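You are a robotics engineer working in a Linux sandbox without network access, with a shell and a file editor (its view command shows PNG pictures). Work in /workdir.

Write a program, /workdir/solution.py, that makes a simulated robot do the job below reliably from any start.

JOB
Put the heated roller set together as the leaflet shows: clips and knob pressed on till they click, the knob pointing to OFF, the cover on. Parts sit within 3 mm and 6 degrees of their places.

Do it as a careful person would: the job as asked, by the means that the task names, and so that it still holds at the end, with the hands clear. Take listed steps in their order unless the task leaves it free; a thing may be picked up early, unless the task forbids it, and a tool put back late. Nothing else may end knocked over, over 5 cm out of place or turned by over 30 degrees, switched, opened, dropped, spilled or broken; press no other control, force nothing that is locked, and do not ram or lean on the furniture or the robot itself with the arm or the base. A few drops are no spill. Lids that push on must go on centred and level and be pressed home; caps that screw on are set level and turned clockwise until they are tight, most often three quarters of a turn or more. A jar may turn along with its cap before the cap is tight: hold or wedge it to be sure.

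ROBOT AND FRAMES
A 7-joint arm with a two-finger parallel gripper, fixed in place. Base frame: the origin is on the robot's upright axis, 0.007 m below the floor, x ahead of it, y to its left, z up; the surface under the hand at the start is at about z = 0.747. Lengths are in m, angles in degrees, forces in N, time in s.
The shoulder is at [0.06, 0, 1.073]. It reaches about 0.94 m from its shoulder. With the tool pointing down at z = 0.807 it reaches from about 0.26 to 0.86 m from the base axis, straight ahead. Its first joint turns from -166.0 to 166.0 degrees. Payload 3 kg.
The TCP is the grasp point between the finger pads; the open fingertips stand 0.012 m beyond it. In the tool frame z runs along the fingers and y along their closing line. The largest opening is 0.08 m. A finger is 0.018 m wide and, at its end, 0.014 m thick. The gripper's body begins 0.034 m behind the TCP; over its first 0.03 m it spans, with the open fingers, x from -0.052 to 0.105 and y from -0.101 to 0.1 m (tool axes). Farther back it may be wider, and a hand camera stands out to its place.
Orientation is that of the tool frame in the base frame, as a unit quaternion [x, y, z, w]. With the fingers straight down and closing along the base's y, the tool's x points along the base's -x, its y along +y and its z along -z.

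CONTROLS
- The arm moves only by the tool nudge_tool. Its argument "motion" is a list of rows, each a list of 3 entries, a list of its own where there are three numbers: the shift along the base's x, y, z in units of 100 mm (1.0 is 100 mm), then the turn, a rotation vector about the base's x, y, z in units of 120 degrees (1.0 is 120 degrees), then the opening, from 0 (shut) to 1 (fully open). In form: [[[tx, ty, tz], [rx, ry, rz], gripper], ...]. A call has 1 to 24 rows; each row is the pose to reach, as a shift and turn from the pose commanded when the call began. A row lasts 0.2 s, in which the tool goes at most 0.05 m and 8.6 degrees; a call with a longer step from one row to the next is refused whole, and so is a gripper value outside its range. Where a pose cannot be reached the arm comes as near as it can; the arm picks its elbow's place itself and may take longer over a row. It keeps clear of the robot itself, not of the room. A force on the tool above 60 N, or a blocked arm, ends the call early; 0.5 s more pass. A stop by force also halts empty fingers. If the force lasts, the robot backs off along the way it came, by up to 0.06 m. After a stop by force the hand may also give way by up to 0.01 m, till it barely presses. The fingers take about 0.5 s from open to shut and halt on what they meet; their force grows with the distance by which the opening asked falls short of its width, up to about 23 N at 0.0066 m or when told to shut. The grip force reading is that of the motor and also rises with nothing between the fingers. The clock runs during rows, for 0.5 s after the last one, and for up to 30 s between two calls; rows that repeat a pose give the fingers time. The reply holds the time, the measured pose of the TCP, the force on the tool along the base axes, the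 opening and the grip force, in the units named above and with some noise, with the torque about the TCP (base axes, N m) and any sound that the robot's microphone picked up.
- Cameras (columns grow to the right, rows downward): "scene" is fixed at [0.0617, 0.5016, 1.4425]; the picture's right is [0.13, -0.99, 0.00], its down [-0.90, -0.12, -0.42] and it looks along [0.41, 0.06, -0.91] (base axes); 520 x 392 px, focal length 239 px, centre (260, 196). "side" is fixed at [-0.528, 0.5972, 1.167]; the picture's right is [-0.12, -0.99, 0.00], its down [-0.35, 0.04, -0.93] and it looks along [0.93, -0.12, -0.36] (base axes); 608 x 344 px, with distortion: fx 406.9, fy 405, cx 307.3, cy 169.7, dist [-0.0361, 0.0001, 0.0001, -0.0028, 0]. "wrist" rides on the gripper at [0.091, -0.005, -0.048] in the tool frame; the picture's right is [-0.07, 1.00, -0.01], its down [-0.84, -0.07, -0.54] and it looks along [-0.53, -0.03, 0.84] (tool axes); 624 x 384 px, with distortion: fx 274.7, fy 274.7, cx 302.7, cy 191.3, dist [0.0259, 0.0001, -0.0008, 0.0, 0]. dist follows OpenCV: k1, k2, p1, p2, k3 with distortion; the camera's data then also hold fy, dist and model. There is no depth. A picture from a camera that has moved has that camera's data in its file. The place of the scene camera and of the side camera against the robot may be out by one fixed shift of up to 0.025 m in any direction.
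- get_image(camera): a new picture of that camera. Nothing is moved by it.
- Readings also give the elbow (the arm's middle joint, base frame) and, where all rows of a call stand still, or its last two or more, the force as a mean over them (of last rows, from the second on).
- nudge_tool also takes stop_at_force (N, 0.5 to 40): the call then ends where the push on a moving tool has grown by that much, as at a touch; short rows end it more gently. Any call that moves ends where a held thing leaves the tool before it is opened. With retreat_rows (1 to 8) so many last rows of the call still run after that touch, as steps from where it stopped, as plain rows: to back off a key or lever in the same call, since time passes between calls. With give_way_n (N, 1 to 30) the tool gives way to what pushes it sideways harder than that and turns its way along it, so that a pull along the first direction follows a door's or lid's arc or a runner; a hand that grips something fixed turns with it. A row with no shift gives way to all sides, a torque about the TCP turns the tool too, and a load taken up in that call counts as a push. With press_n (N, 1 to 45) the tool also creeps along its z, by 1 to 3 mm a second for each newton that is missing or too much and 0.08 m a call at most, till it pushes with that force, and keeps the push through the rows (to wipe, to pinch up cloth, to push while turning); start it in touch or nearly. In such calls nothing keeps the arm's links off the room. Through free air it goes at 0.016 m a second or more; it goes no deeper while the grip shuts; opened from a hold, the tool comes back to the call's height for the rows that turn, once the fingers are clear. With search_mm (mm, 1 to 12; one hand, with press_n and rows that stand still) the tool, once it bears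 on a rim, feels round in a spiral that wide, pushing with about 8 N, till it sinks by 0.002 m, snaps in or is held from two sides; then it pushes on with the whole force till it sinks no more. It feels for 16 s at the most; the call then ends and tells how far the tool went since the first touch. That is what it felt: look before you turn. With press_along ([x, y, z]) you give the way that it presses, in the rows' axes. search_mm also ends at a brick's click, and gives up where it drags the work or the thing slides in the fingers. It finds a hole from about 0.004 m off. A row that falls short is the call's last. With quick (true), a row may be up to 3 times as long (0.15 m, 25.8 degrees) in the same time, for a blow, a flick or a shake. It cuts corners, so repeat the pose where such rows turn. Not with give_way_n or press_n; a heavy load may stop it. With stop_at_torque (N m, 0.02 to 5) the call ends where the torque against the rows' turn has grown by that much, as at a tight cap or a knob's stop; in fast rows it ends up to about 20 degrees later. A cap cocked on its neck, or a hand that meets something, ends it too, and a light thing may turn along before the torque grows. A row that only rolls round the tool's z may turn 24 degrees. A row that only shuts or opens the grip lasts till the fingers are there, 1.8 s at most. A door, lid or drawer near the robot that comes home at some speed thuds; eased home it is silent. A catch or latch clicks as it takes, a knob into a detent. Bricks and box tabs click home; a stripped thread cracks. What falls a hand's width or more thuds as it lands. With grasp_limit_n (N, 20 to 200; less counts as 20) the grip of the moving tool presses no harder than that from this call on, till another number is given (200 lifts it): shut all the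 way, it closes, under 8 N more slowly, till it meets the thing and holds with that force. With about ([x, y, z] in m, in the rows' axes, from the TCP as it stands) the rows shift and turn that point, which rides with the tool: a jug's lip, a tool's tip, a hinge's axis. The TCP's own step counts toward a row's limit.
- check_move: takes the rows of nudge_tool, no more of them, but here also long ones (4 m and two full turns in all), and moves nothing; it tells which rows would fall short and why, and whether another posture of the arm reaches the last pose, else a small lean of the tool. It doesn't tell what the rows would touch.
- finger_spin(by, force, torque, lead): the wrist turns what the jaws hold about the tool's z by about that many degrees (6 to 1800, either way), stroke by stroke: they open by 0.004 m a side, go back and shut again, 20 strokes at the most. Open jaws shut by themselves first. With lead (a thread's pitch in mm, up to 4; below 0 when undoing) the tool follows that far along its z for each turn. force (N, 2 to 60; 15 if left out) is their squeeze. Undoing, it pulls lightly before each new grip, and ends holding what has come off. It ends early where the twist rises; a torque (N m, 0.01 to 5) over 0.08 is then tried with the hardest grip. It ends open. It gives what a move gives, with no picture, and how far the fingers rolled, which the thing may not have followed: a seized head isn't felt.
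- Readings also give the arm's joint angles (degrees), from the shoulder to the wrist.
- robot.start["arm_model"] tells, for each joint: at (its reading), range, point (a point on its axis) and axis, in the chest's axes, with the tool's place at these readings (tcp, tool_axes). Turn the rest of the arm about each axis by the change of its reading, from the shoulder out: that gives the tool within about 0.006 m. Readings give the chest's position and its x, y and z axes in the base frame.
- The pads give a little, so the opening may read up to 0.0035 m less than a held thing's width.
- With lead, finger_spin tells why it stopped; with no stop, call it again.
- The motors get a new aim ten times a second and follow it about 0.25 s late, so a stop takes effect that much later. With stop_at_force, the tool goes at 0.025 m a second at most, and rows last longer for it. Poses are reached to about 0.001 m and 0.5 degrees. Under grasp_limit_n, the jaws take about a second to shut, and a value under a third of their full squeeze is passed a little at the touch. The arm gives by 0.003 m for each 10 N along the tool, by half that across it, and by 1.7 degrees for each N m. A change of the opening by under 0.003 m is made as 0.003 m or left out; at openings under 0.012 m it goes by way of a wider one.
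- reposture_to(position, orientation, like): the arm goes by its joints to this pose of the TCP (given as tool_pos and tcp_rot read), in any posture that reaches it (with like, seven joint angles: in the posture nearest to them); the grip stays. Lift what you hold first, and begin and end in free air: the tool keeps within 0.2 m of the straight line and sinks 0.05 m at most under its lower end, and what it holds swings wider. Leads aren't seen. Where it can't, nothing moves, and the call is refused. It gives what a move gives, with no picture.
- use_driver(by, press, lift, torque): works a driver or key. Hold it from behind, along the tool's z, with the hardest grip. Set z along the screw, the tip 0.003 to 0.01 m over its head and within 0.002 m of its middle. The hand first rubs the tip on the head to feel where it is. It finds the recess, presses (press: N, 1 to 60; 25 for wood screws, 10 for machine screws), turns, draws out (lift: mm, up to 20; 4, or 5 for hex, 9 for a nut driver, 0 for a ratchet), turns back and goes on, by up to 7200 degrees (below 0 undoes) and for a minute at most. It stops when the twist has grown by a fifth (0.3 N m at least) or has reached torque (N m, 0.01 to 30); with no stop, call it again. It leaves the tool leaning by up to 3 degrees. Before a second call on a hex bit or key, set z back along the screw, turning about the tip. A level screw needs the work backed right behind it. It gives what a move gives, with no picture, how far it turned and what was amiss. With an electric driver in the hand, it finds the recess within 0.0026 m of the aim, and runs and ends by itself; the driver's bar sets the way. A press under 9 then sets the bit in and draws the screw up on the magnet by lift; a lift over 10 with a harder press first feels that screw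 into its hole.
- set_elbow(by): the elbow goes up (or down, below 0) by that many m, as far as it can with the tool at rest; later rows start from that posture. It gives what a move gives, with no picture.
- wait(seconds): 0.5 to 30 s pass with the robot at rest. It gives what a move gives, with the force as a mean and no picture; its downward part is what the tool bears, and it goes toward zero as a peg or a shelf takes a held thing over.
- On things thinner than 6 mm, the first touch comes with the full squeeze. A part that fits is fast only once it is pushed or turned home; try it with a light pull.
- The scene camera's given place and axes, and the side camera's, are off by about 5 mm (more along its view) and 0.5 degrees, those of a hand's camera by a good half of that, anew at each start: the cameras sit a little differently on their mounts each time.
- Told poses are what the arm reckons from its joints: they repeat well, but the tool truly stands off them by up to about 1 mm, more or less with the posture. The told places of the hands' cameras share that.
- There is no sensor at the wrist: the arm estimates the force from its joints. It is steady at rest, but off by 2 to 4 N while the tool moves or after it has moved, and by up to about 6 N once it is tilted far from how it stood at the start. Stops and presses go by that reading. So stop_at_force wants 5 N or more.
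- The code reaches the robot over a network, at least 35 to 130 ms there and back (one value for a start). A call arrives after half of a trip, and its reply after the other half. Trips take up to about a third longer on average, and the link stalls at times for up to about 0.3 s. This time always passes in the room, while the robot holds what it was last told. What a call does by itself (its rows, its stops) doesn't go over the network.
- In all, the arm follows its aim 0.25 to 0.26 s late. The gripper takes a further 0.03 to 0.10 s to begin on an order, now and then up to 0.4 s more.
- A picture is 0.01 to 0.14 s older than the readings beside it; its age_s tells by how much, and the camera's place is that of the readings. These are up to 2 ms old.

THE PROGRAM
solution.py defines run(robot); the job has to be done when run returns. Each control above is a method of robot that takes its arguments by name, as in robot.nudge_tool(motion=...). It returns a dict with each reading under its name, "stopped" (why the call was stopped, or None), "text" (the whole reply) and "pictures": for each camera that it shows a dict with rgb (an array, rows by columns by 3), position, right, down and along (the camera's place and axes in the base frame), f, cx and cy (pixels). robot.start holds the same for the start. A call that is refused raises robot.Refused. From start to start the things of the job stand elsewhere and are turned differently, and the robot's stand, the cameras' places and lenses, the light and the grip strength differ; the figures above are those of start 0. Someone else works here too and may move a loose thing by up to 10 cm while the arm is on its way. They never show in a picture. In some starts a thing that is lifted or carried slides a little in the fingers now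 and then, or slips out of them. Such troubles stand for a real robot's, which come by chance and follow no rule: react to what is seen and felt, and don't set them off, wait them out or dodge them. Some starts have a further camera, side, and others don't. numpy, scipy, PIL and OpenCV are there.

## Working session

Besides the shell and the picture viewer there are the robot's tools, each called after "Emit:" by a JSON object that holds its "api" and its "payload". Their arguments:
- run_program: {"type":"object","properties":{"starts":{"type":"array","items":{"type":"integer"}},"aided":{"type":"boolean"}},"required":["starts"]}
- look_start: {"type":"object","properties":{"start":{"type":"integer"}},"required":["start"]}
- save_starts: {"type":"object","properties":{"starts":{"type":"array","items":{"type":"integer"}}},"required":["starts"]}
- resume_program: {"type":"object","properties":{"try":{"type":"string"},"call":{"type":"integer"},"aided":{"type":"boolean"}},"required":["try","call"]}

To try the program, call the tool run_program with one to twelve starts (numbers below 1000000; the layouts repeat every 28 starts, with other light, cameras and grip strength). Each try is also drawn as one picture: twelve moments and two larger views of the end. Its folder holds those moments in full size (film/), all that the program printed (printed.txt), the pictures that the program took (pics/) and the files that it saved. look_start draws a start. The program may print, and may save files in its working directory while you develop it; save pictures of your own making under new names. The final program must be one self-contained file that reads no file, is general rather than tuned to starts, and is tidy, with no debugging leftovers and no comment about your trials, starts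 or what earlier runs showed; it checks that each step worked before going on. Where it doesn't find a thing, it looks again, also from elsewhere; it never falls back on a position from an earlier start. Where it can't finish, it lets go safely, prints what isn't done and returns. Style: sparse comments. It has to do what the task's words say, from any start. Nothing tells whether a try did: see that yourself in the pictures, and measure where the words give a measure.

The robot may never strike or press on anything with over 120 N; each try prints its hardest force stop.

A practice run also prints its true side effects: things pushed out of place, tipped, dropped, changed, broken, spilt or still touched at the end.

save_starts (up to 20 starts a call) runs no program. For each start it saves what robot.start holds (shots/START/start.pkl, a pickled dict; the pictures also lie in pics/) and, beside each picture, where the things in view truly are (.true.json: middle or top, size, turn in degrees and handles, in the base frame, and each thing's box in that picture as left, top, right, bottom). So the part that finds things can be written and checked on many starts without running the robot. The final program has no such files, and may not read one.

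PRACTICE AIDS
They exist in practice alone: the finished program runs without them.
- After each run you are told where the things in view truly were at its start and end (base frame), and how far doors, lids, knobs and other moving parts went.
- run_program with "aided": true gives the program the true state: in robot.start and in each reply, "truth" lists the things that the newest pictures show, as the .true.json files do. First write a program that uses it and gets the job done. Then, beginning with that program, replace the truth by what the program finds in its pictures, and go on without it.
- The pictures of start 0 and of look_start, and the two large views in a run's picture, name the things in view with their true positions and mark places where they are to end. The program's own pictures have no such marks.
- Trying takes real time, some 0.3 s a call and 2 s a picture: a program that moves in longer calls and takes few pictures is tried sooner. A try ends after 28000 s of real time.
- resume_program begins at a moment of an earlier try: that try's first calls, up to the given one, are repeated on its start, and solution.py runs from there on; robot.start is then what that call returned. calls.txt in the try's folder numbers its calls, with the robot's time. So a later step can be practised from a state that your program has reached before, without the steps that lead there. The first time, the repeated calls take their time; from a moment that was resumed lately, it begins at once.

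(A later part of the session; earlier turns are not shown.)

View /workdir/tmp/a.png

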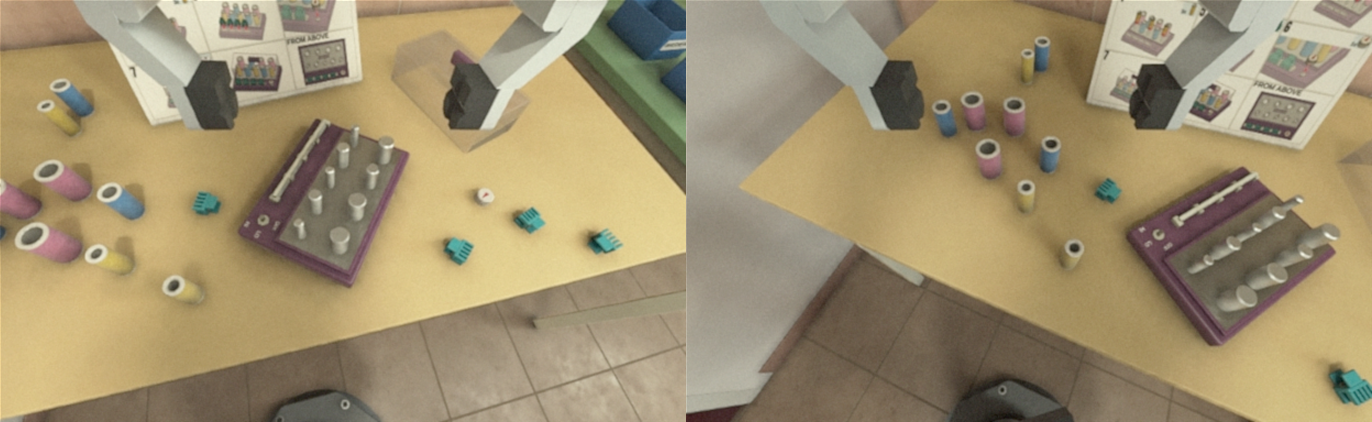

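```bash
cd /workdir/dev; wc -l src/*.py; cat src/10_geom.py src/20_models.py src/30_vision.py
```

```text
  256 src/10_geom.py
   39 src/20_models.py
  237 src/30_vision.py
  270 src/40_detect.py
  149 src/50_arm.py
  236 src/60_plan.py
  394 src/70_job.py
 1581 total
"""Assembles the heated roller set: rollers, clips, knob and cover, in the leaflet's order.

Every part is a small solid model that is fitted to the edges in the wrist camera's
pictures. The same models keep the hand clear of the things around it.
"""
import collections
import contextlib
import functools
import itertools

import cv2
import numpy as np
from scipy.spatial.transform import Rotation

MM = 0.001
EYE = np.eye(3)
X, Y, Z = EYE
CUBE = np.array(list(itertools.product((-1, 0, 1), repeat=3)))
SHOULDER = np.array([0.06, 0.0, 1.073])


# ---------------------------------------------------------------- geometry

def first(pair):
    return pair[0]


def norm(v):
    return np.linalg.norm(v, axis=-1)


def unit(v):
    return v / (norm(v)[..., None] + 1e-12)


def dot(a, b):
    return np.sum(a * b, axis=-1)


def turn(rotvec):
    """The matrix of a rotation vector given in degrees."""
    return cv2.Rodrigues(np.radians(np.asarray(rotvec, float)))[0]


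def rotvec(matrix):
    return Rotation.from_matrix(matrix).as_rotvec(degrees=True)


def swing(a, b):
    """The shortest rotation that takes direction a to direction b."""
    axis = np.cross(a, b)
    return turn(unit(axis) * np.degrees(np.arctan2(norm(axis), a @ b)))


def wrap(angle):
    return (angle + 180.0) % 360.0 - 180.0


def heading(v):
    return np.degrees(np.arctan2(v[1], v[0]))


def toward(angle):
    return np.array([np.cos(np.radians(angle)), np.sin(np.radians(angle)), 0.0])


def azimuth(p):
    return heading(p - SHOULDER)


def radius(p):
    return norm((p - SHOULDER)[..., :2])


def at_height(p, z):
    return np.array([p[0], p[1], z])


def spread(limit, step):
    n = int(round(limit / step))
    return np.arange(-n, n + 1) * step


class Solid:
    """A box, or a cylinder along z, with rounded edges. Measures are given in mm."""

    def __init__(self, colour, centre, half, bevel, is_round):
        self.colour, self.is_round = colour, is_round
        self.centre, self.half, self.bevel = np.array(centre) * MM, np.array(half) * MM, bevel * MM

    def distance(self, points):
        q = np.abs(points - self.centre)
        if self.is_round:
            q = np.stack([np.hypot(q[:, 0], q[:, 1]), q[:, 2]], 1) - self.half[1:]
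        else:
            q = q - self.half
        return norm(np.maximum(q, 0)) + np.minimum(q.max(1), 0)

    def hit(self, origin, rays):
        o = origin - self.centre
        rays = rays + 1e-12
        a, b = (-self.half - o) / rays, (self.half - o) / rays
        near, far = np.minimum(a, b).max(1), np.maximum(a, b).min(1)
        if self.is_round:
            flat = dot(rays[:, :2], rays[:, :2])
            mid = -(rays[:, :2] @ o[:2]) / flat
            room = mid ** 2 - (o[:2] @ o[:2] - self.half[0] ** 2) / flat
            chord = np.where(room > 0, np.sqrt(np.abs(room)), -1.0)
            near, far = np.maximum(near, mid - chord), np.minimum(far, mid + chord)
        return np.where((near < far) & (near > 0), near, np.inf)

    def edges(self, spacing):
        """Rows of: a point on the core of an edge, and the normals of the two faces that meet there."""
        core, rows = self.half - self.bevel, []
        if self.is_round:
            count = max(12, int(2 * np.pi * self.half[0] / spacing))
            for k, end in itertools.product(range(count), (Z, -Z)):
                out = toward(360 * k / count)
                rows.append((self.centre + (out + end) * core, out, end))
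            return rows
        for axis, sa, sb in itertools.product(range(3), (1, -1), (1, -1)):
            a, b = sa * EYE[axis - 1], sb * EYE[axis - 2]
            count = int(2 * core[axis] / spacing + 0.37)
            for k in range(count):
                along = EYE[axis] * ((2 * k + 1) / count - 1)
                rows.append((self.centre + (a + b + along) * core, a, b))
        return rows

    def flanks(self, eye, spacing):
        """Points and normals of the two lines along which a cylinder's side is seen edge on."""
        to_eye = (eye - self.centre) * [1, 1, 0]
        count = int(2 * (self.half[2] - self.bevel) / spacing + 0.37)
        if not self.is_round or count == 0 or norm(to_eye) < 1.5 * self.half[0]:
            return np.zeros((0, 3)), np.zeros((0, 3))
        open_by = np.degrees(np.arccos(self.half[0] / norm(to_eye)))
        normals = np.repeat([toward(heading(to_eye) + s * open_by) for s in (1, -1)], count, 0)
        heights = np.tile((2 * np.arange(count) + 1) / count - 1, 2) * (self.half[2] - self.bevel)
        return self.centre + normals * self.half[0] + heights[:, None] * Z, normals


def box(colour, x, y, half_x, half_y, bottom, top, bevel=0.0):
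    return Solid(colour, (x, y, (bottom + top) / 2), (half_x, half_y, (top - bottom) / 2), bevel, False)


def cylinder(colour, x, y, r, bottom, top, bevel=0.0):
    return Solid(colour, (x, y, (bottom + top) / 2), (r, r, (top - bottom) / 2), bevel, True)


def bounds(solids):
    return np.min([s.centre - s.half for s in solids], 0), np.max([s.centre + s.half for s in solids], 0)


class Shape:
    """Solids around an origin in the middle of the underside. Colours in `faint` give no edges."""

    def __init__(self, name, solids, spacing=2.0, faint=()):
        self.name, self.solids, self.spacing = name, solids, spacing * MM
        self.colour, self.is_round = solids[0].colour, solids[0].is_round
        self.low, self.high = bounds(solids)
        low, high = bounds([s for s in solids if s.colour == self.colour])
        self.spot, self.spot_radius = (low + high) / 2, norm(high - low) / 2
        self.drawn = [k for k, s in enumerate(solids) if s.colour not in faint]
        rows = [(k, row) for k in self.drawn for row in solids[k].edges(self.spacing * (1 + (solids[k].colour == "clear")))]
        self.owner = np.array([k for k, _ in rows], int)
        self.rows = np.array([row for _, row in rows]).reshape(-1, 3, 3)
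        self.bevel = np.array([solids[k].bevel for k in self.owner])

    def outline(self, eye):
        """Silhouette points, the same without rounding, outward normals, tangents and their solids."""
        core, a, b = self.rows.transpose(1, 0, 2)
        sharp = core + (a + b) * self.bevel[:, None]
        keep = (dot(a, sharp - eye) < 0) != (dot(b, sharp - eye) < 0)
        core, a, b, sharp = core[keep], a[keep], b[keep], sharp[keep]
        tangent = np.cross(a, b)
        normal = unit(np.cross(tangent, sharp - eye))
        normal *= np.sign(dot(normal, a + b))[:, None]
        pieces = [(core + normal * self.bevel[keep, None], sharp, normal, tangent, self.owner[keep])]
        for k in self.drawn:
            p, n = self.solids[k].flanks(eye, self.spacing)
            pieces.append((p, p, n, np.tile(Z, (len(p), 1)), np.full(len(p), k)))
        return [np.concatenate(column) for column in zip(*pieces)]


class Body:
    """A shape with a pose and a scale."""

    def __init__(self, shape, p, R=EYE, scale=1.0):
        self.shape, self.p, self.R, self.scale = shape, np.asarray(p, float), R, scale

    def world(self, points):
        return self.p + self.scale * np.asarray(points) @ self.R.T

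    def local(self, points):
        return (points - self.p) @ self.R / self.scale

    def carried(self, p, R):
        """This body, given in the frame (p, R), in the frame outside."""
        return Body(self.shape, p + R @ self.p, R @ self.R, self.scale)

    def within(self, p, R):
        return Body(self.shape, (self.p - p) @ R, R.T @ self.R, self.scale)

    def moved(self, shift, R=EYE, about=None):
        about = self.middle if about is None else about
        return Body(self.shape, about + shift + R @ (self.p - about), R @ self.R, self.scale)

    def distance(self, points):
        local = self.local(points)
        return self.scale * np.min([s.distance(local) for s in self.shape.solids], 0)

    @property
    def middle(self):
        return self.world((self.shape.low + self.shape.high) / 2)

    @property
    def size(self):
        return (self.shape.high - self.shape.low) * self.scale

    def extent(self, direction):
        """How far it reaches from its middle in a direction."""
        half = np.abs(direction @ self.R) * self.size / 2
        return np.hypot(*half[:2]) + half[2] if self.shape.is_round else half.sum()

    @property
    def bottom(self):
        return self.middle[2] - self.extent(Z)

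    @property
    def top(self):
        return self.middle[2] + self.extent(Z)

    @property
    def tilt(self):
        return np.degrees(np.arccos(np.clip(self.R[2, 2], -1, 1)))

    @property
    def spins(self):
        """Whether a turn about the vertical leaves its form as it is."""
        return self.shape.is_round and abs(self.R[2, 2]) > 0.9


def trace(bodies, origin, rays):
    """For each ray the distance to the first hit, the index of the body and the colour there."""
    depth, which = np.full(len(rays), np.inf), np.full(len(rays), -1)
    colour = np.full(len(rays), "", "U8")
    for k, body in enumerate(bodies):
        near = np.flatnonzero(norm(np.cross(rays, body.middle - origin)) < norm(body.size) / 2)
        o, local = body.local(origin), rays[near] @ body.R
        for solid in body.shape.solids if len(near) else ():
            t = solid.hit(o, local) * body.scale
            first = t < depth[near]
            depth[near[first]], which[near[first]], colour[near[first]] = t[first], k, solid.colour
    return depth, which, colour



# ---------------------------------------------------------------- the parts, in mm at scale 1

TINTS = {"plum": (0.35, -1, 0.4), "pink": (0.8, -1, 0.2), "blue": (-0.25, -0.03, 0.28), "yellow": (0.5, 0.5, -1),
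         "teal": (-0.22, 0.24, -0.02), "cream": (-0.4, 0.4, 0.5), "red": (1, -1, 0)}
ROLLER_RADII = {"pink": (19.0, 13.0), "blue": (15.5, 10.0), "yellow": (12.5, 7.0)}
POSTS = ([(c, 58 * k - 87, 54) for k, c in enumerate(("pink", "blue", "pink", "pink"))]
         + [(c, 47 * k - 94, -2) for k, c in enumerate(("yellow", "blue", "yellow", "blue", "yellow"))])
BAYS = [(44 * k - 96, -68) for k in range(4)]
SHAFT = (96, -66)
BODY_TOP, DECK_TOP, RAIL_TOP, COLLAR_TOP, SHAFT_TOP, POST_TOP = 31.1, 38.2, 44.4, 32.7, 42.7, 79.0

BASE = Shape("base", [box("plum", 0, 0, 129.7, 93.7, 0, BODY_TOP, 7), box("plum", 0, 26, 118, 57.5, 20, 37.5, 0.8),
                      box("grey", 0, 26, 114, 54, 37.5, DECK_TOP), box("cream", -30, -68.1, 88.3, 3, BODY_TOP, RAIL_TOP, 0.5),
                      cylinder("cream", *SHAFT, 7.9, BODY_TOP, COLLAR_TOP, 0.3),
                      cylinder("steel", *SHAFT, 3.6, COLLAR_TOP, SHAFT_TOP, 0.2)]
             + [box("cream", 44 * k - 118, -68.1, 4.5, 8, BODY_TOP, 39.5, 1.6) for k in range(5)]
             + [cylinder("steel", x, y, ROLLER_RADII[c][1] - 0.6, 30, POST_TOP, 1.8) for c, x, y in POSTS], 3.1)
POST = Shape("post", [cylinder("steel", 0, 0, 6.4, 0, POST_TOP - DECK_TOP)])
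ROLLERS = {c: Shape(c + " roller", [cylinder(c, 0, 0, r + 0.2, 2.7, 59.3), cylinder("cream", 0, 0, r + 0.1, 59.3, 61.8, 0.7),
                                    cylinder("cream", 0, 0, r + 0.1, 0.2, 2.7, 0.7), cylinder("bore", 0, 0, bore, 0, 62)])
           for c, (r, bore) in ROLLER_RADII.items()}
CLIP = Shape("clip", [box("teal", 0, 0, 16.4, 10.6, 14.7, 19.6, 1.8)]
             + [box("teal", 0, 8.7 * s, 10.8, 1.8, 18.6, 33.9, 1.5) for s in (1, -1)]
             + [box("teal", 7.22 * k, 7.4 * s, 2, 3.1, 0, 15.7, 1.4) for s in (1, -1) for k in range(-2, 3)], 1.2)
KNOB = Shape("knob", [cylinder("cream", 0, 0, 14, 0, 16, 1), cylinder("red", 0, 0, 5, 16, 16.05)], 1.5, faint=("red",))
COVER = Shape("cover", [box("plum", 0, 0, 29.4, 6.7, 77.7, 100.4, 3.5), box("clear", 0, 0, 122.5, 62.5, 0, 78, 2.4)], 1.5)
PARTS = {COVER: 1, CLIP: 4, **{shape: 3 for shape in ROLLERS.values()}, KNOB: 1}


def hand_solids(gap):
    """The hand in the tool frame: fingertips, fingers, body, rear box, stalk and camera."""
    y = gap / 2 / MM
    return ([box("hand", 0, s * (y + 7), 9, 7, -7, 12) for s in (1, -1)]
            + [box("hand", 0, s * (y + 16), 10.5, 10.5, -36, -7) for s in (1, -1)]
            + [box("hand", 0, 0, 20, 101, -60, -35), box("hand", 0, 0, 30, 104, -104, -60),
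               box("hand", -37, 0, 15, 19, -92, -46), box("hand", 55, 0, 25, 8, -100, -68),
               box("hand", 92, 0, 19, 21, -90, -42)])


# ---------------------------------------------------------------- pictures

def sample(image, uv, nearest=False):
    uv = np.asarray(uv, np.float32)
    flat = uv.reshape(-1, 2)
    padded = np.resize(flat, (len(flat) // 1024 + 1, 1024, 2))
    out = cv2.remap(image, padded, None, cv2.INTER_NEAREST if nearest else cv2.INTER_LINEAR)
    return out.reshape((-1,) + image.shape[2:])[:len(flat)].reshape(uv.shape[:-1] + image.shape[2:])


class View:
    """A picture with its camera. A wrist picture also knows the tool's pose and what the hand hides."""

    def __init__(self, picture, tool=None, gap=0.0):
        self.rgb = np.asarray(picture["rgb"], np.float32)
        self.told = (np.array(picture["position"], float), Rotation.from_matrix(
            np.array([picture[k] for k in ("right", "down", "along")], float).T).as_matrix())
        self.eye, self.axes = self.told
        self.focal = np.array([picture["f"], picture.get("fy", picture["f"])])
        self.centre = np.array([picture["cx"], picture["cy"]]) - 0.5
        self.dist = np.array(picture.get("dist", np.zeros(5)), float)
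        self.tool = tool
        self.clear = np.zeros(self.rgb.shape[:2], np.float32)
        self.clear[3:-3, 3:-3] = 1
        for solid in hand_solids(gap)[:5] if tool else ():
            corners = solid.centre + (solid.half + 0.0025) * CUBE
            points = self.project(tool[0] + corners @ tool[1].T)
            cv2.fillConvexPoly(self.clear, cv2.convexHull(points.astype(np.int32)), 0)
        soft = cv2.GaussianBlur(self.rgb, (0, 0), 0.7)
        self.logs = np.log(soft + 14)
        logs = self.logs - 0.65 * self.logs.mean(2, keepdims=True)
        gx, gy = (cv2.Sobel(logs, cv2.CV_32F, k, 1 - k, scale=1 / 8) for k in (1, 0))
        self.tensor = np.dstack([dot(gx, gx), dot(gx, gy), dot(gy, gy)])

    def remount(self, mount):
        """Applies the camera's mounting error: a shift and a rotation vector in the tool frame."""
        self.eye = self.told[0] + self.tool[1] @ mount[:3]
        self.axes = turn(self.tool[1] @ mount[3:]) @ self.told[1]

    def project(self, points):
        q = (points - self.eye.astype(points.dtype)) @ self.axes.astype(points.dtype)
        x, y = (q[..., k] / np.maximum(q[..., 2], 0.005) for k in (0, 1))
        k1, k2, p1, p2, k3 = self.dist.tolist()
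        r = np.minimum(x * x + y * y, 2.6)
        gain = 1 + r * (k1 + r * (k2 + r * k3)) + 2 * (p1 * np.clip(y, -2, 2) + p2 * np.clip(x, -2, 2))
        return np.stack([x * gain + p2 * r, y * gain + p1 * r], -1) * self.focal + self.centre

    def shows(self, points):
        return sample(self.clear, self.project(points)) > 0.99

    def tint(self, colour):
        """A picture that is bright where the colour prevails."""
        return self.logs @ np.array(TINTS[colour], np.float32)

    def contrast(self, uv, normal):
        """The strength of an edge across `normal` at these pixels."""
        t = sample(self.tensor, uv)
        nx, ny = normal[..., 0], normal[..., 1]
        across = np.maximum(t[..., 0] * nx * nx + 2 * t[..., 1] * nx * ny + t[..., 2] * ny * ny, 0)
        return across ** 1.5 / (t[..., 0] + t[..., 2] + 1e-9)


def opaque(bodies):
    return [b for b in bodies if b.shape is not COVER]


class Outline:
    """The edges of a body that a view should show, given the other bodies. From near, clear walls give none."""

    def __init__(self, view, body, others=()):
        local, sharp, normal, tangent, owner = body.shape.outline(body.local(view.eye))
        points, sharp, normal = body.world(local), body.world(sharp), normal @ body.R.T
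        colour = np.array([s.colour for s in body.shape.solids])[owner]
        distance = norm(points - view.eye)
        pixel = normal * distance[:, None] / view.focal[0]
        bodies = [body] + opaque(others)
        _, which, inside = trace(bodies, view.eye, unit(points - 0.8 * pixel - view.eye))
        depth, _, outside = trace(bodies, view.eye, unit(sharp + 1.5 * pixel - view.eye))
        keep = (which == 0) & (inside == colour) & (outside != colour) & (depth > distance - 0.012)
        crisp = (colour != "clear") | (norm(body.world(body.shape.spot) - view.eye) > 0.2)
        self.whole = max(1, np.sum(crisp & (keep | (which > 0))))
        keep &= crisp & view.shows(points)
        self.view, self.local, self.points = view, local[keep], points[keep]
        self.usual = np.where(colour[keep] == "clear", 0.012, 0.03)
        self.uv = view.project(self.points)
        along = view.project(self.points + 1e-4 * tangent[keep] @ body.R.T) - self.uv
        self.normal = unit(along[:, ::-1] * [1, -1])
        self.normal *= np.sign(dot(self.normal, view.project((points + pixel)[keep]) - self.uv))[:, None]

    def match(self, reach):
        """The nearest strong edge across each sample, within `reach` pixels, and its weight."""
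        steps = spread(reach + 2, 0.25)
        line = self.uv[:, None] + steps[:, None] * self.normal[:, None]
        sideways = self.normal[:, None, ::-1] * [1, -1]
        strength = sum(self.view.contrast(line + k * sideways, self.normal[:, None]) for k in (-1, 0, 1)) / 3
        peak = (strength >= np.roll(strength, 1, 1)) & (strength > np.roll(strength, -1, 1)) & (np.abs(steps) <= reach)
        evidence = peak * strength / (strength + self.usual[:, None])
        best = np.argmax(evidence * np.exp(-0.4 * (steps / reach) ** 2), 1)
        rgb = sum(sample(self.view.rgb, line + k * sideways) for k in (-1, 0, 1))
        rgb -= 0.5 * rgb.mean(2, keepdims=True)
        slope = norm(np.roll(rgb, 2, 1) - np.roll(rgb, -2, 1))[:, 2:-2] ** 2 + 1e-6
        offset = steps[best]
        for _ in range(3):
            pull = slope * np.exp(-0.5 * (steps[2:-2] - offset[:, None]) ** 2)
            offset = pull @ steps[2:-2] / pull.sum(1)
        return offset, evidence[np.arange(len(best)), best]

    def equations(self, body, offset, weight, reach):
        """Robustly weighted misses in pixels, the points, and the misses' gradients by the points."""
        points = body.world(self.local)
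        uv = self.view.project(points)
        miss = dot(uv - self.uv, self.normal) - offset
        slope = np.stack([dot(self.view.project(points + 1e-5 * e) - uv, self.normal) for e in EYE], 1) / 1e-5
        w = weight / np.sqrt(1 + (miss / (0.25 * reach)) ** 2)
        return w * miss, points, w[:, None] * slope

    def quality(self, *shifts):
        """The share of the visible edges that the picture confirms, at worst among those that a shift would move."""
        if len(self.uv) < 12:
            return 0.0
        offset, weight = self.match(2.0)
        confirmed = (np.abs(offset) < 1.2) & (weight > 0.3)
        moved = [dot(unit(self.view.project(self.points + MM * s) - self.uv), self.normal) ** 2 for s in shifts]
        return float(min(np.average(confirmed, weights=w) for w in moved or [None]))


def twist_rows(slope, arm, frame):
    return np.hstack([slope @ frame, np.radians(np.cross(arm, slope) @ frame)])


def fit(views, body, others, shift, angle, frame=EYE, about=None, reaches=(4.0, 2.5, 2.0)):
    """Fits a body to the edges. `shift` and `angle` tell how far it may be off along the frame's axes."""
    about = body.middle if about is None else about
    sigma, x, start = np.concatenate([shift, angle]), np.zeros(6), body
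    for reach in reaches:
        outlines = [o for o in (Outline(v, body, others) for v in views) if len(o.uv) >= 8]
        matches = [o.match(reach) for o in outlines]
        for _ in range(4):
            H, g = np.eye(6), x.copy()
            for outline, match in zip(outlines, matches):
                miss, points, slope = outline.equations(body, *match, reach)
                J = twist_rows(slope, points - about, frame) * sigma
                H, g = H + J.T @ J, g + J.T @ miss
            x = x - np.linalg.solve(H, g)
            body = start.moved(frame @ (x * sigma)[:3], turn(frame @ (x * sigma)[3:]), about)
    return body


def lattice(limit, step, a=X, b=Y):
    u = spread(limit, step)
    return (u[:, None, None] * a + u[None, :, None] * b).reshape(-1, 3)


class Template:
    """Scores poses near a body's own by its edges and by the contrast of its colour."""

    def __init__(self, view, body, others):
        marked = body.shape is KNOB and body.tilt < 45
        own = "red" if marked else body.shape.colour
        self.view, self.body, self.tint = view, body, view.tint(own)
        outline = Outline(view, body, others)
        few = slice(None, None, len(outline.uv) // 200 + 1)
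        self.edges, self.normal = body.world(outline.local[few]), np.float32(outline.normal[few])
        self.usual = np.float32(outline.usual[few])
        centre, size = body.world(body.shape.spot), 1.15 * body.shape.spot_radius
        side = unit(np.cross(centre - view.eye, view.axes[:, 1]))
        grid = lattice(size, size / 12, side, unit(np.cross(centre - view.eye, side)))
        rays = unit(centre + grid[norm(grid) <= size] - view.eye)
        depth, which, colour = trace([body] + opaque(others), view.eye, rays)
        depth = np.where(which == 0, depth, norm(centre - view.eye))
        used = which == 0 if marked else which <= 0
        self.points, self.inside = (view.eye + rays * depth[:, None])[used], np.float32(colour[used] == own)

    def scores(self, shifts, R):
        view, middle = self.view, self.body.middle

        def pixels(points):
            uv = view.project((middle + (points - middle) @ R.T).astype(np.float32) + np.float32(shifts)[:, None])
            return uv, sample(view.clear, uv, nearest=True)

        uv, seen = pixels(self.edges)
        strength = view.contrast(uv, self.normal)
        edges = np.sum(seen * strength / (strength + self.usual), 1) / (0.7 * seen.sum(1) + 0.3 * len(self.edges) + 1)
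        uv, seen = pixels(self.points)
        w = seen / (seen.sum(1, keepdims=True) + 1e-6)
        a, b = (x - dot(w, x)[:, None] for x in (sample(self.tint, uv), self.inside))
        return edges + dot(w * a, b) / np.sqrt((dot(w * a, a) + 0.0004) * (dot(w * b, b) + 0.01))

    def best(self, shifts, turns=(EYE,)):
        scores = np.array([self.scores(shifts, R) for R in turns])
        k, n = np.unravel_index(np.argmax(scores), scores.shape)
        return scores[k, n], self.body.moved(shifts[n], turns[k])


def home_in(view, body, others, shift, angle, depth=0.0, frame=EYE):
    """Searches in the frame's plane in ever finer steps, also along the line of sight if a depth is given."""
    while True:
        along = [unit(body.middle - view.eye) * d for d in spread(depth, depth / 2)] if depth else [0 * Z]
        shifts = np.concatenate([lattice(shift, shift / 3, frame[:, 0], frame[:, 1]) + d for d in along])
        turns = [turn(frame[:, 2] * a) for a in spread(angle, angle / 3)] if angle else [EYE]
        score, body = Template(view, body, others).best(shifts, turns)
        if shift < 0.003:
            return score, body
        shift, angle, depth = 0.4 * shift, 0.4 * angle, 0.5 * depth


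def calibrate(views, base):
    """Finds the base's pose and scale together with the camera's mounting error."""
    count = len(views)
    sigma = np.array([0.02] * 3 + [0.02, 0.02, 10, 0.04] + [0.003] * 3 + [0.4] * 3 + ([0.0002] * 3 + [0.02] * 3) * count)
    x, start = np.zeros(len(sigma)), base
    seen_as = [home_in(v, base, (), 0.018, 4, 0.02)[1] for v in views]
    seen_as = [fit([v], b, (), [0.006] * 3, [0.3, 0.3, 3], reaches=(6.0, 4.0, 3.0)) for v, b in zip(views, seen_as)]
    for reach in (3.0, 2.5, 2.0, 2.0):
        outlines = [Outline(v, b) for v, b in zip(views, seen_as)]
        matches = [o.match(reach) for o in outlines]
        for step in range(6):
            value = x * sigma
            base = Body(BASE, start.p + value[:3], turn(value[3:6]) @ start.R, start.scale * (1 + value[6]))
            mount = value[7:13]
            H, g = np.eye(len(x)), x.copy()
            for k, (outline, match) in enumerate(zip(outlines, matches)):
                view, own = outline.view, slice(13 + 6 * k, 19 + 6 * k)
                view.remount(mount)
                seen_as[k] = base.moved(value[own][:3], turn(value[own][3:]), view.eye)
                miss, points, slope = outline.equations(seen_as[k], *match, reach if step else 40.0)
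                J = np.zeros((len(miss), len(x)))
                J[:, :6], J[:, 6] = twist_rows(slope, points - base.p, EYE), dot(slope, points - base.p)
                J[:, 7:13] = -twist_rows(slope, points - view.eye, view.tool[1])
                J[:, own] = twist_rows(slope, points - view.eye, EYE)
                H, g = H + (J * sigma).T @ (J * sigma), g + (J * sigma).T @ miss
            x = x - np.linalg.solve(H, g)
    return base, mount, min(Outline(v, b).quality() for v, b in zip(views, seen_as))
```

```bash
cd /workdir/dev; cat src/40_detect.py src/50_arm.py
```

```text
# ---------------------------------------------------------------- finding things

def rest_poses(shape, any_way):
    """The ways in which a shape usually lies on a flat top, or all of them."""
    ways = {BASE: [(X * 0, 360)], COVER: [(X * 0, 180)], KNOB: [(X * 0, 1), (X * 90, 360), (X * 180, 1)],
            CLIP: [(X * 90, 360), (X * 0, 180), (X * 180, 180), (Y * 90, 360)]}.get(shape, [(X * 0, 1), (X * 90, 180)])
    return [turn(Z * yaw) @ turn(way) for way, span in (ways if any_way else ways[:1]) for yaw in range(0, span, 20)]


def resting(body, floor):
    return body.moved(Z * (floor - body.bottom))


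def flipped(body):
    return body.moved(0 * Z, turn(body.R[:, 0] * 180))


def seeds(view, shape, floor, known, allowed):
    """Rays toward the spots of a shape's colour that no known body explains, the clearest first."""
    found = []
    for colour, level, size in [("red", shape.high[2], 4)] * (shape is KNOB) + [(shape.colour, shape.spot[2], 10)]:
        height = floor + level
        ahead = view.eye + view.axes[:, 2] * (height - view.eye[2]) / min(view.axes[2, 2], -0.5)
        grid = at_height(ahead, height) + lattice(1.4 * abs(view.eye[2] - height) + 0.05, shape.spot_radius / 9)
        grid = np.float32(grid.reshape(round(len(grid) ** 0.5), -1, 3))
        uv = view.project(grid)
        seen = sample(view.clear, uv, nearest=True)
        tint, weight = (cv2.GaussianBlur(x, (0, 0), 0.28 * size) for x in (sample(view.tint(colour), uv) * seen, seen))
        tint /= weight + 1e-4
        ring = [np.roll(tint, np.int32(np.round(size * toward(a)[:2])), (0, 1)) for a in range(0, 360, 45)]
        spot = (tint - 0.5 * (np.sort(ring, 0)[-2] + np.sort(ring, 0)[-3])) * seen
        peaks = (spot == cv2.dilate(spot, np.ones((11, 11)))) & (spot > 0.015) & allowed(grid)
        rays = unit(grid[peaks][np.argsort(-spot[peaks])] + Z * (shape.spot[2] - level) - view.eye)
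        _, which, hit = trace(known, view.eye, rays)
        found += list(rays[(which < 0) | (hit == "clear")][:5])
    return found


def guess(view, shape, ray, floor, scale, known, any_way=False):
    """The resting pose of a shape that best explains what is seen along a ray, after its score."""
    reach = 0.5 * shape.spot_radius
    tried = []
    for R in rest_poses(shape, any_way):
        body = resting(Body(shape, np.zeros(3), R, scale), floor)
        spot = body.world(shape.spot)
        body = body.moved(view.eye + ray * (spot[2] - view.eye[2]) / ray[2] - spot)
        tried.append(Template(view, body, known).best(lattice(reach, reach / 7)))
    tried = sorted(tried, key=first, reverse=True)[:3]
    if tried[0][0] < 0.55:
        return tried[0]
    depth = 0.03 if shape is BASE else 0
    return max((home_in(view, b, known, 0.3 * reach, 0 if b.spins else 12, depth) for _, b in tried), key=first)


def settle(views, body, others):
    """Fits a body that rests on a known level."""
    return fit(views, body, others, [0.004, 0.004, 1e-6], [1e-3, 1e-3, 1e-3 if body.spins else 5])


def evidence(views, body, others):
    """The share of a body's edges that is confirmed by the views that show it. None if none does."""
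    outlines = [Outline(v, body, others) for v in views]
    shown = [o for o in outlines if len(o.uv) >= max(12, 0.45 * o.whole)]
    return np.average([o.quality() for o in shown], weights=[len(o.uv) for o in shown]) if shown else None


def pointed(view, knob):
    """The knob turned so that its y runs along the red pointer. None if no pointer shows."""
    face = lattice(0.013, 0.00025)
    face = face[norm(face) < 0.0125]
    points = knob.world(face + KNOB.high[2] * Z)
    seen = view.shows(points)
    if seen.mean() < 0.5:
        return None
    face, rgb = face[seen], sample(view.rgb, view.project(points[seen])) + 1
    red = rgb / np.median(rgb, 0) @ TINTS["red"]
    weight = np.clip(red / (red.max() + 1e-6), 0.25, 0.7) - 0.25
    if red.max() < 0.12 or weight.mean() > 0.12:
        return None
    centre = np.average(face, 0, weight)
    sizes, axes = np.linalg.eigh(np.cov(face.T, aweights=weight))
    if norm(centre) > 0.006 or sizes[2] < 1.3 * sizes[1]:
        return None
    along = axes[:, 2] * np.sign(axes[:, 2] @ centre / 0.002 + weight @ ((face - centre) @ axes[:, 2]) ** 3
                                 / (0.4 * weight.sum() * sizes[2] ** 1.5))
    return Body(KNOB, knob.p, knob.R @ turn(Z * (heading(along) - 90)), knob.scale)


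def oriented(view, body):
    """Settles what a round part's outline leaves open. A roller's ends are alike, so the handier one is its top."""
    if body.shape is KNOB and not 45 < body.tilt < 135:
        upright = body if body.tilt < 90 else flipped(body)
        return pointed(view, upright) or flipped(upright)
    if body.shape is KNOB:
        facing = body if body.R[:, 2] @ (view.eye - body.middle) > 0 else flipped(body)
        return facing if pointed(view, facing) else flipped(facing)
    if body.shape.is_round and body.R[:, 2] @ (3 * Z - toward(azimuth(body.p))) < 0:
        return flipped(body)
    return body


def find_base(view, floor, scale):
    for ray in seeds(view, BASE, floor, [], lambda p: (radius(p) > 0.3) & (radius(p) < 0.95)):
        score, base = guess(view, BASE, ray, floor, scale, [])
        if score > 1.15:
            base = fit([view], base, (), [0.02] * 3, [0.01, 0.01, 3])
            if (evidence([view], base, ()) or 0) > 0.6:
                return base
    return None


class Ground:
    """A map of the open table, and of the leaflet and other clutter that rise behind it."""

    CELL, SPAN = 0.01, 1.25

    def __init__(self, views, base):
        self.height = base.p[2]
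        grid = at_height(SHOULDER, self.height) + lattice(self.SPAN, self.CELL)
        self.grid = grid.reshape(round(len(grid) ** 0.5), -1, 3)
        beside = np.abs(base.distance(grid) - 0.035).reshape(self.grid.shape[:2]) < 0.015
        self.bare = np.zeros_like(beside)
        for view in sorted(views, key=lambda v: norm(v.eye - base.p)):
            rough = cv2.blur(np.sqrt(view.tensor[..., 0] + view.tensor[..., 2]), (4, 4))
            smooth = (rough < 0.004 + 1.4 * np.percentile(rough, 20)) & (view.clear > 0)
            count, labels = cv2.connectedComponents(cv2.erode(np.uint8(smooth), np.ones((3, 3))), connectivity=4)
            labels = sample(np.float32(labels), view.project(self.grid), nearest=True).astype(int)
            votes = np.bincount(labels[self.bare | beside & (radius(self.grid) < radius(base.p))], minlength=count)
            self.bare |= (votes[labels] >= 25) & (labels > 0)
        self.explain([base])

    def explain(self, bodies):
        """Counts the places of these bodies as open table."""
        for body in bodies:
            self.bare |= body.distance(self.grid.reshape(-1, 3)).reshape(self.bare.shape) < 0.02
        disc = cv2.getStructuringElement(cv2.MORPH_ELLIPSE, (17, 17))
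        clutter = cv2.dilate(cv2.morphologyEx(np.uint8(~self.bare), cv2.MORPH_OPEN, disc), np.ones((3, 3))) & ~self.bare
        inside, outside = (cv2.distanceTransform(m, cv2.DIST_L2, 5) * self.CELL for m in (clutter, 1 - clutter))
        behind = np.any([self.read(np.float32(self.bare), SHOULDER + k * (self.grid - SHOULDER))
                         for k in (0.6, 0.7, 0.8, 0.9)], 0)
        self.margins, self.rise = outside - inside, np.float32(1.7 * (inside * behind - 0.015))

    def read(self, layer, points):
        return sample(layer, ((points - SHOULDER)[..., 1::-1] + self.SPAN) / self.CELL)

    def margin(self, points):
        """How far inside the open table these points are."""
        return self.read(self.margins, points)

    def clearance(self, points):
        rise = self.read(self.rise, points)
        return np.min(0.5 * (points[:, 2] - self.height - rise), where=rise > 0, initial=1.0)


class Scene:
    """What is known of the set. Mounted parts are kept in the base's frame, a held one in the tool's."""

    def __init__(self, base, ground):
        self.base, self.ground = base, ground
        self.loose, self.mounted, self.held = [], [], None
        self.last_lost = base.p

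    def on_base(self, body):
        return body.carried(self.base.p, self.base.R)

    def bodies(self, without=None, view=None):
        held = [self.held.carried(*view.tool)] if self.held and view else []
        return [b for b in [self.base] + [self.on_base(m) for m in self.mounted] + self.loose + held if b is not without]

    def missing(self):
        shapes = [b.shape for b in self.loose + self.mounted + [self.held] if b]
        return {shape: n - shapes.count(shape) for shape, n in PARTS.items() if shapes.count(shape) < n}

    def nearest(self, shape, *points):
        """The loose parts of a shape, by their distance from these points."""
        return sorted((b for b in self.loose if b.shape is shape), key=lambda b: norm((b.middle - points)[:, :2]).sum())

    def replace(self, old, new):
        self.loose = [b for b in self.loose if b is not old] + ([new] if new else [])

    def search(self, views, any_way):
        """Looks for the missing parts on the table in these views."""
        ground = self.ground
        for shape, count in self.missing().items():
            known, found = self.bodies(view=views[-1]), []
            rim = -0.005 if any_way and shape is not COVER else -0.015 - shape.high[0]
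            for view in views:
                sure = [b for score, b in found if score > 2.2]
                for ray in seeds(view, shape, ground.height, known + sure, lambda p: ground.margin(p) > rim):
                    score, body = guess(view, shape, ray, ground.height, self.base.scale, known, any_way)
                    body = score > 0.75 and oriented(view, settle([view], body, known))
                    if not body or body.tilt > 45 and shape is not CLIP and not any_way:
                        continue
                    proof = evidence(views, body, known) or 0
                    unusual = 0.25 * (body.tilt > 45 and shape is not CLIP)
                    if proof > 0.5 + 0.5 * unusual and score + proof > 1.72 + unusual:
                        found.append((score + proof - unusual, body))
            for score, body in sorted(found, key=first, reverse=True):
                if count and min(b.distance(body.middle[None])[0] for b in self.bodies()) > 0.005:
                    note('found', shape.name, round(score, 2), body)  #D
                    self.loose.append(body)
                    count -= 1

    def follow_base(self, view):
        """Checks the base against a view, and measures it anew if the view is near and steep. False if it is gone."""
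        others = self.bodies(self.base, view)
        if len(Outline(view, self.base, others).uv) < 120:
            return True
        sight, fits = view.eye - self.base.p, []
        for shift, yaw in ((0, 0), (0.006, 2), (0.015, 5), (0.05, 15), (0.11, 30)):
            base = home_in(view, self.base, others, shift, yaw)[1] if shift else self.base
            around = [m.carried(base.p, base.R) for m in self.mounted] + others[len(self.mounted):]
            base = settle([view], base, around)
            outline = Outline(view, base, around)
            quality = outline.quality(*base.R.T[:2]) - 0.1 * bool(shift)
            if shift: note('base lost', shift, len(outline.uv), outline.quality(), quality)  #D
            if len(outline.uv) >= 80 and outline.quality() > 0.55 and quality > 0.3:
                fits.append((quality, self.base if sight @ sight > 0.45 * sight[2] and shift < 0.01 else base))
                if quality > 0.52:
                    break
        self.base = max(fits, key=first, default=(0, self.base))[1]
        return bool(fits)

    def follow(self, view, body):
        """A loose body as a view shows it now. None if it is no longer there."""
        others = self.bodies(body, view)
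        outline = Outline(view, body, others)
        if (norm(body.middle - view.eye) > 0.42 or len(outline.uv) < 0.7 * outline.whole
                or not view.shows(body.world(body.shape.spot))):
            return body
        score, seen = home_in(view, body, others, 0.006, 0 if body.spins else 6)
        seen = settle([view], seen, others)
        quality = Outline(view, seen, others).quality()
        if quality < (0.68 if score < 0.9 or body.shape is CLIP else 0.4):
            note('lost', body.shape.name, round(score, 2), round(quality, 2), body)  #D
            self.last_lost = body.middle
            return None
        if seen.shape is KNOB and norm(seen.p - view.eye) < 0.25 and len(outline.uv) > 0.95 * outline.whole:
            return oriented(view, seen)
        return seen.shape is KNOB and seen.tilt < 10 and pointed(view, seen) or seen

    def follow_held(self, view, doubt=False):
        """Updates the held part. It is taken to sit as it was gripped unless the view speaks against that."""
        (p, R), others = view.tool, self.bodies()
        body = self.held.carried(p, R)
        slid = home_in(view, body, others, 0.008, 12, frame=R[:, [2, 0, 1]])[1]
        fits = [fit([view], b, others, [0.002, 0.0004, 0.002], [0.1, 3, 0.1], R, p, (reach, 3.0, 2.0))
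                for b, reach in ((body, 7.0), (slid, 4.0))]
        before, *quality = (Outline(view, b, others).quality() for b in [body] + fits)
        best = int(quality[1] > quality[0] + 0.08)
        ends = body.shape.high[2] * np.array([0 * Z, Z])
        moved = norm(np.cross(fits[best].world(ends) - body.world(ends), unit(body.world(ends) - view.eye))).max()
        note('held', *[x for b in fits for x in ((b.p - body.p) @ R / MM, round(rotvec(b.R @ body.R.T) @ R[:, 1], 1))], np.round([before] + quality, 2).tolist(), round(moved / MM, 1))  #D
        if quality[best] > max(0.6, before + 0.1) and moved > (0.0008 if doubt else 0.0016):
            note('SLID')  #D
            self.held = fits[best].within(p, R)

    def seated(self, view, seat):
        """Whether a view shows a part on this seat."""
        goal = self.on_base(seat)
        others = [b for b in self.bodies() if norm(b.p - goal.p) > 0.001]
        score, body = home_in(view, goal, others, 0.002, 0)
        body = settle([view], body, others)
        if seat.shape is KNOB:
            body = pointed(view, body)
        note('seated', round(score, 2), body and ((body.p - goal.p) @ goal.R / MM), body and rotvec(body.R @ goal.R.T)[2], body and Outline(view, body, others).quality())  #D
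        return bool(body and score > 0.7 and norm(body.p - goal.p) < 0.003 and norm(rotvec(body.R @ goal.R.T)) < 6
                    and Outline(view, body, others).quality() > 0.35)


# ---------------------------------------------------------------- the arm

class Pose:
    """A tool pose with a level closing line. A positive pitch points the fingers toward the yaw."""

    def __init__(self, p, yaw, pitch=0.0):
        self.p, self.pitch = np.asarray(p, float), pitch
        self.twist = 45 + wrap(yaw - azimuth(self.p) - 45)
        self.yaw = azimuth(self.p) + self.twist
        self.R = turn(Z * yaw) @ turn(Y * (180 - pitch))

    def shifted(self, shift):
        return Pose(self.p + shift, self.yaw, self.pitch)

    def wrist(self, swivel=0.0):
        outward = np.cross(self.R[:, 2], toward(azimuth(self.p) + swivel + 90))
        return self.p - 0.207 * self.R[:, 2] - 0.088 * unit(outward)

    @property
    def stretch(self):
        return norm(self.wrist() - SHOULDER)

    @property
    def reachable(self):
        return -105 < self.twist < 195 and self.stretch < 0.714 and radius(self.p) > 0.24


@functools.lru_cache(None)
def hand_points(gap_mm):
    """Points on the undersides and flanks of the hand, in the tool frame."""
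    points = []
    for solid in hand_solids(gap_mm * MM):
        step = 0.004 if solid.half.max() < 0.016 else 0.009
        cube = np.array(list(itertools.product(*(np.linspace(-1, 1, int(2 * h / step) + 2) for h in solid.half))))
        points.append(solid.centre + solid.half * cube[(np.abs(cube[:, :2]).max(1) == 1) | (cube[:, 2] == 1)])
    return np.concatenate(points)


def hand_at(pose, gap):
    return pose.p + hand_points(round(gap / MM)) @ pose.R.T


def clearance(pose, gap, bodies, ground):
    """The least distance, up to 0.02 m, from the hand and wrist to the bodies and the clutter."""
    hand = hand_at(pose, gap)
    wrist = np.array([pose.wrist(s) for s in (-40, 0, 40)] + [pose.p - d * pose.R[:, 2] for d in (0.15, 0.2, 0.25)])
    least = min(0.02, ground.clearance(hand), ground.clearance(wrist) - 0.05)
    for body in bodies:
        outside = np.abs((hand - body.middle) @ body.R) - body.size / 2
        near = hand[outside.max(1) < least]
        if len(near):
            least = min(least, body.distance(near).min())
        if body.top > wrist[:, 2].min() - 0.075:
            least = min(least, body.distance(wrist).min() - 0.055)
    return least


def between(poses, step, angle):
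    """The poses after the first, with as many put between them as the step and angle ask for."""
    path = []
    for a, b in zip(poses, poses[1:]):
        count = int(max(norm(b.p - a.p) / step, np.hypot(b.yaw - a.yaw, b.pitch - a.pitch) / angle)) + 1
        for k in np.arange(1, count + 1) / count:
            path.append(Pose(a.p + k * (b.p - a.p), a.yaw + k * (b.yaw - a.yaw), a.pitch + k * (b.pitch - a.pitch)))
    return path


class Arm:
    def __init__(self, robot):
        self.robot, self.mount, self.clicks = robot, np.zeros(6), 0
        self.read(robot.start)
        self.opening = self.gap

    def read(self, reply):
        self.p, self.R = np.array(reply["tool_pos"], float), Rotation.from_quat(reply["tcp_rot"]).as_matrix()
        self.gap, self.stopped = reply["finger_gap"], reply.get("stopped")
        self.force, self.joints = np.array(reply["force"], float), reply["joint angles"]
        self.clicks += any(word in str(reply.get("heard")) for word in ("snap", "click"))
        yaw = heading(self.R[:, 1]) - 90
        self.pose = Pose(self.p, yaw, np.degrees(np.arctan2(self.R[:, 2] @ toward(yaw), -self.R[2, 2])))

    def row(self, shift, rotation):
        return [(shift * 10).tolist(), (rotation / 120).tolist(), float(np.clip(self.opening / 0.08, 0, 1))]

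    def rows(self, poses):
        rows, rotation = [], np.zeros(3)
        for pose in poses:
            short = rotvec(pose.R @ self.R.T)
            rotation = min((short + k * unit(short) for k in (0, -360, 360)), key=lambda r: norm(r - rotation))
            rows.append(self.row(pose.p - self.p, rotation))
        return rows

    def can_reach(self, poses):
        path = between([self.pose] + poses, 1.0, 100)
        try:
            return "fall short" not in self.robot.check_move(motion=self.rows(path[:24]))["text"]
        except self.robot.Refused:
            return False

    def move(self, *goals, step=0.04, **options):
        """Goes through the goals and tells whether the last one was reached."""
        path = between([self.pose, *goals], step, 7.5)
        for k in range(0, len(path), 22):
            piece = path[k:k + 22]
            self.read(self.robot.nudge_tool(motion=self.rows(piece), **options))
            if self.stopped or norm(self.p - piece[-1].p) > 0.006:
                note('halt', str(self.stopped)[:90], (self.p - piece[-1].p) / MM, self.force)  #D
                return False
        return True

    def nudge(self, *shifts, **options):
        """Shifts the commanded pose, which differs from the measured one while the tool presses."""
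        self.read(self.robot.nudge_tool(motion=[self.row(shift, 0 * Z) for shift in shifts], **options))

    def reposture(self):
        """Brings the elbow upright again with the tool in place."""
        like = [float(azimuth(self.p)), -10, 0, 135, 0, 55, 0]
        with contextlib.suppress(self.robot.Refused):
            self.read(self.robot.reposture_to(position=self.p.tolist(), like=like,
                                              orientation=Rotation.from_matrix(self.R).as_quat().tolist()))
            note('repostured', self.joints)  #D

    def grip(self, opening):
        self.opening = opening
        for _ in range(3):
            before = self.gap
            self.nudge(0 * Z, 0 * Z)
            if abs(self.gap - opening) < 0.002 or opening == 0 and self.gap < before - 0.002:
                break

    def press(self, limit):
        """Pushes down ever harder, giving way sideways, until something clicks or the force reaches the limit."""
        clicks, sunk = self.clicks, np.zeros(3)
        while self.clicks == clicks and self.force[2] < limit and sunk[2] > -0.04:
            shift = at_height(np.clip(0.00015 * self.force, -0.001, 0.001),
                              -np.clip(0.0004 * (limit - self.force[2]), 0.001, 0.004))
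            self.nudge(shift)
            note('press', self.p[2] * 1e3 % 100, self.force, self.clicks - clicks)  #D
            if self.stopped:
                return
            sunk += shift
        self.nudge(-sunk / 2, -sunk)

    def view(self):
        view = View(self.robot.get_image(camera="wrist")["pictures"]["wrist"], (self.p, self.R), self.gap)
        view.remount(self.mount)
        return view
```

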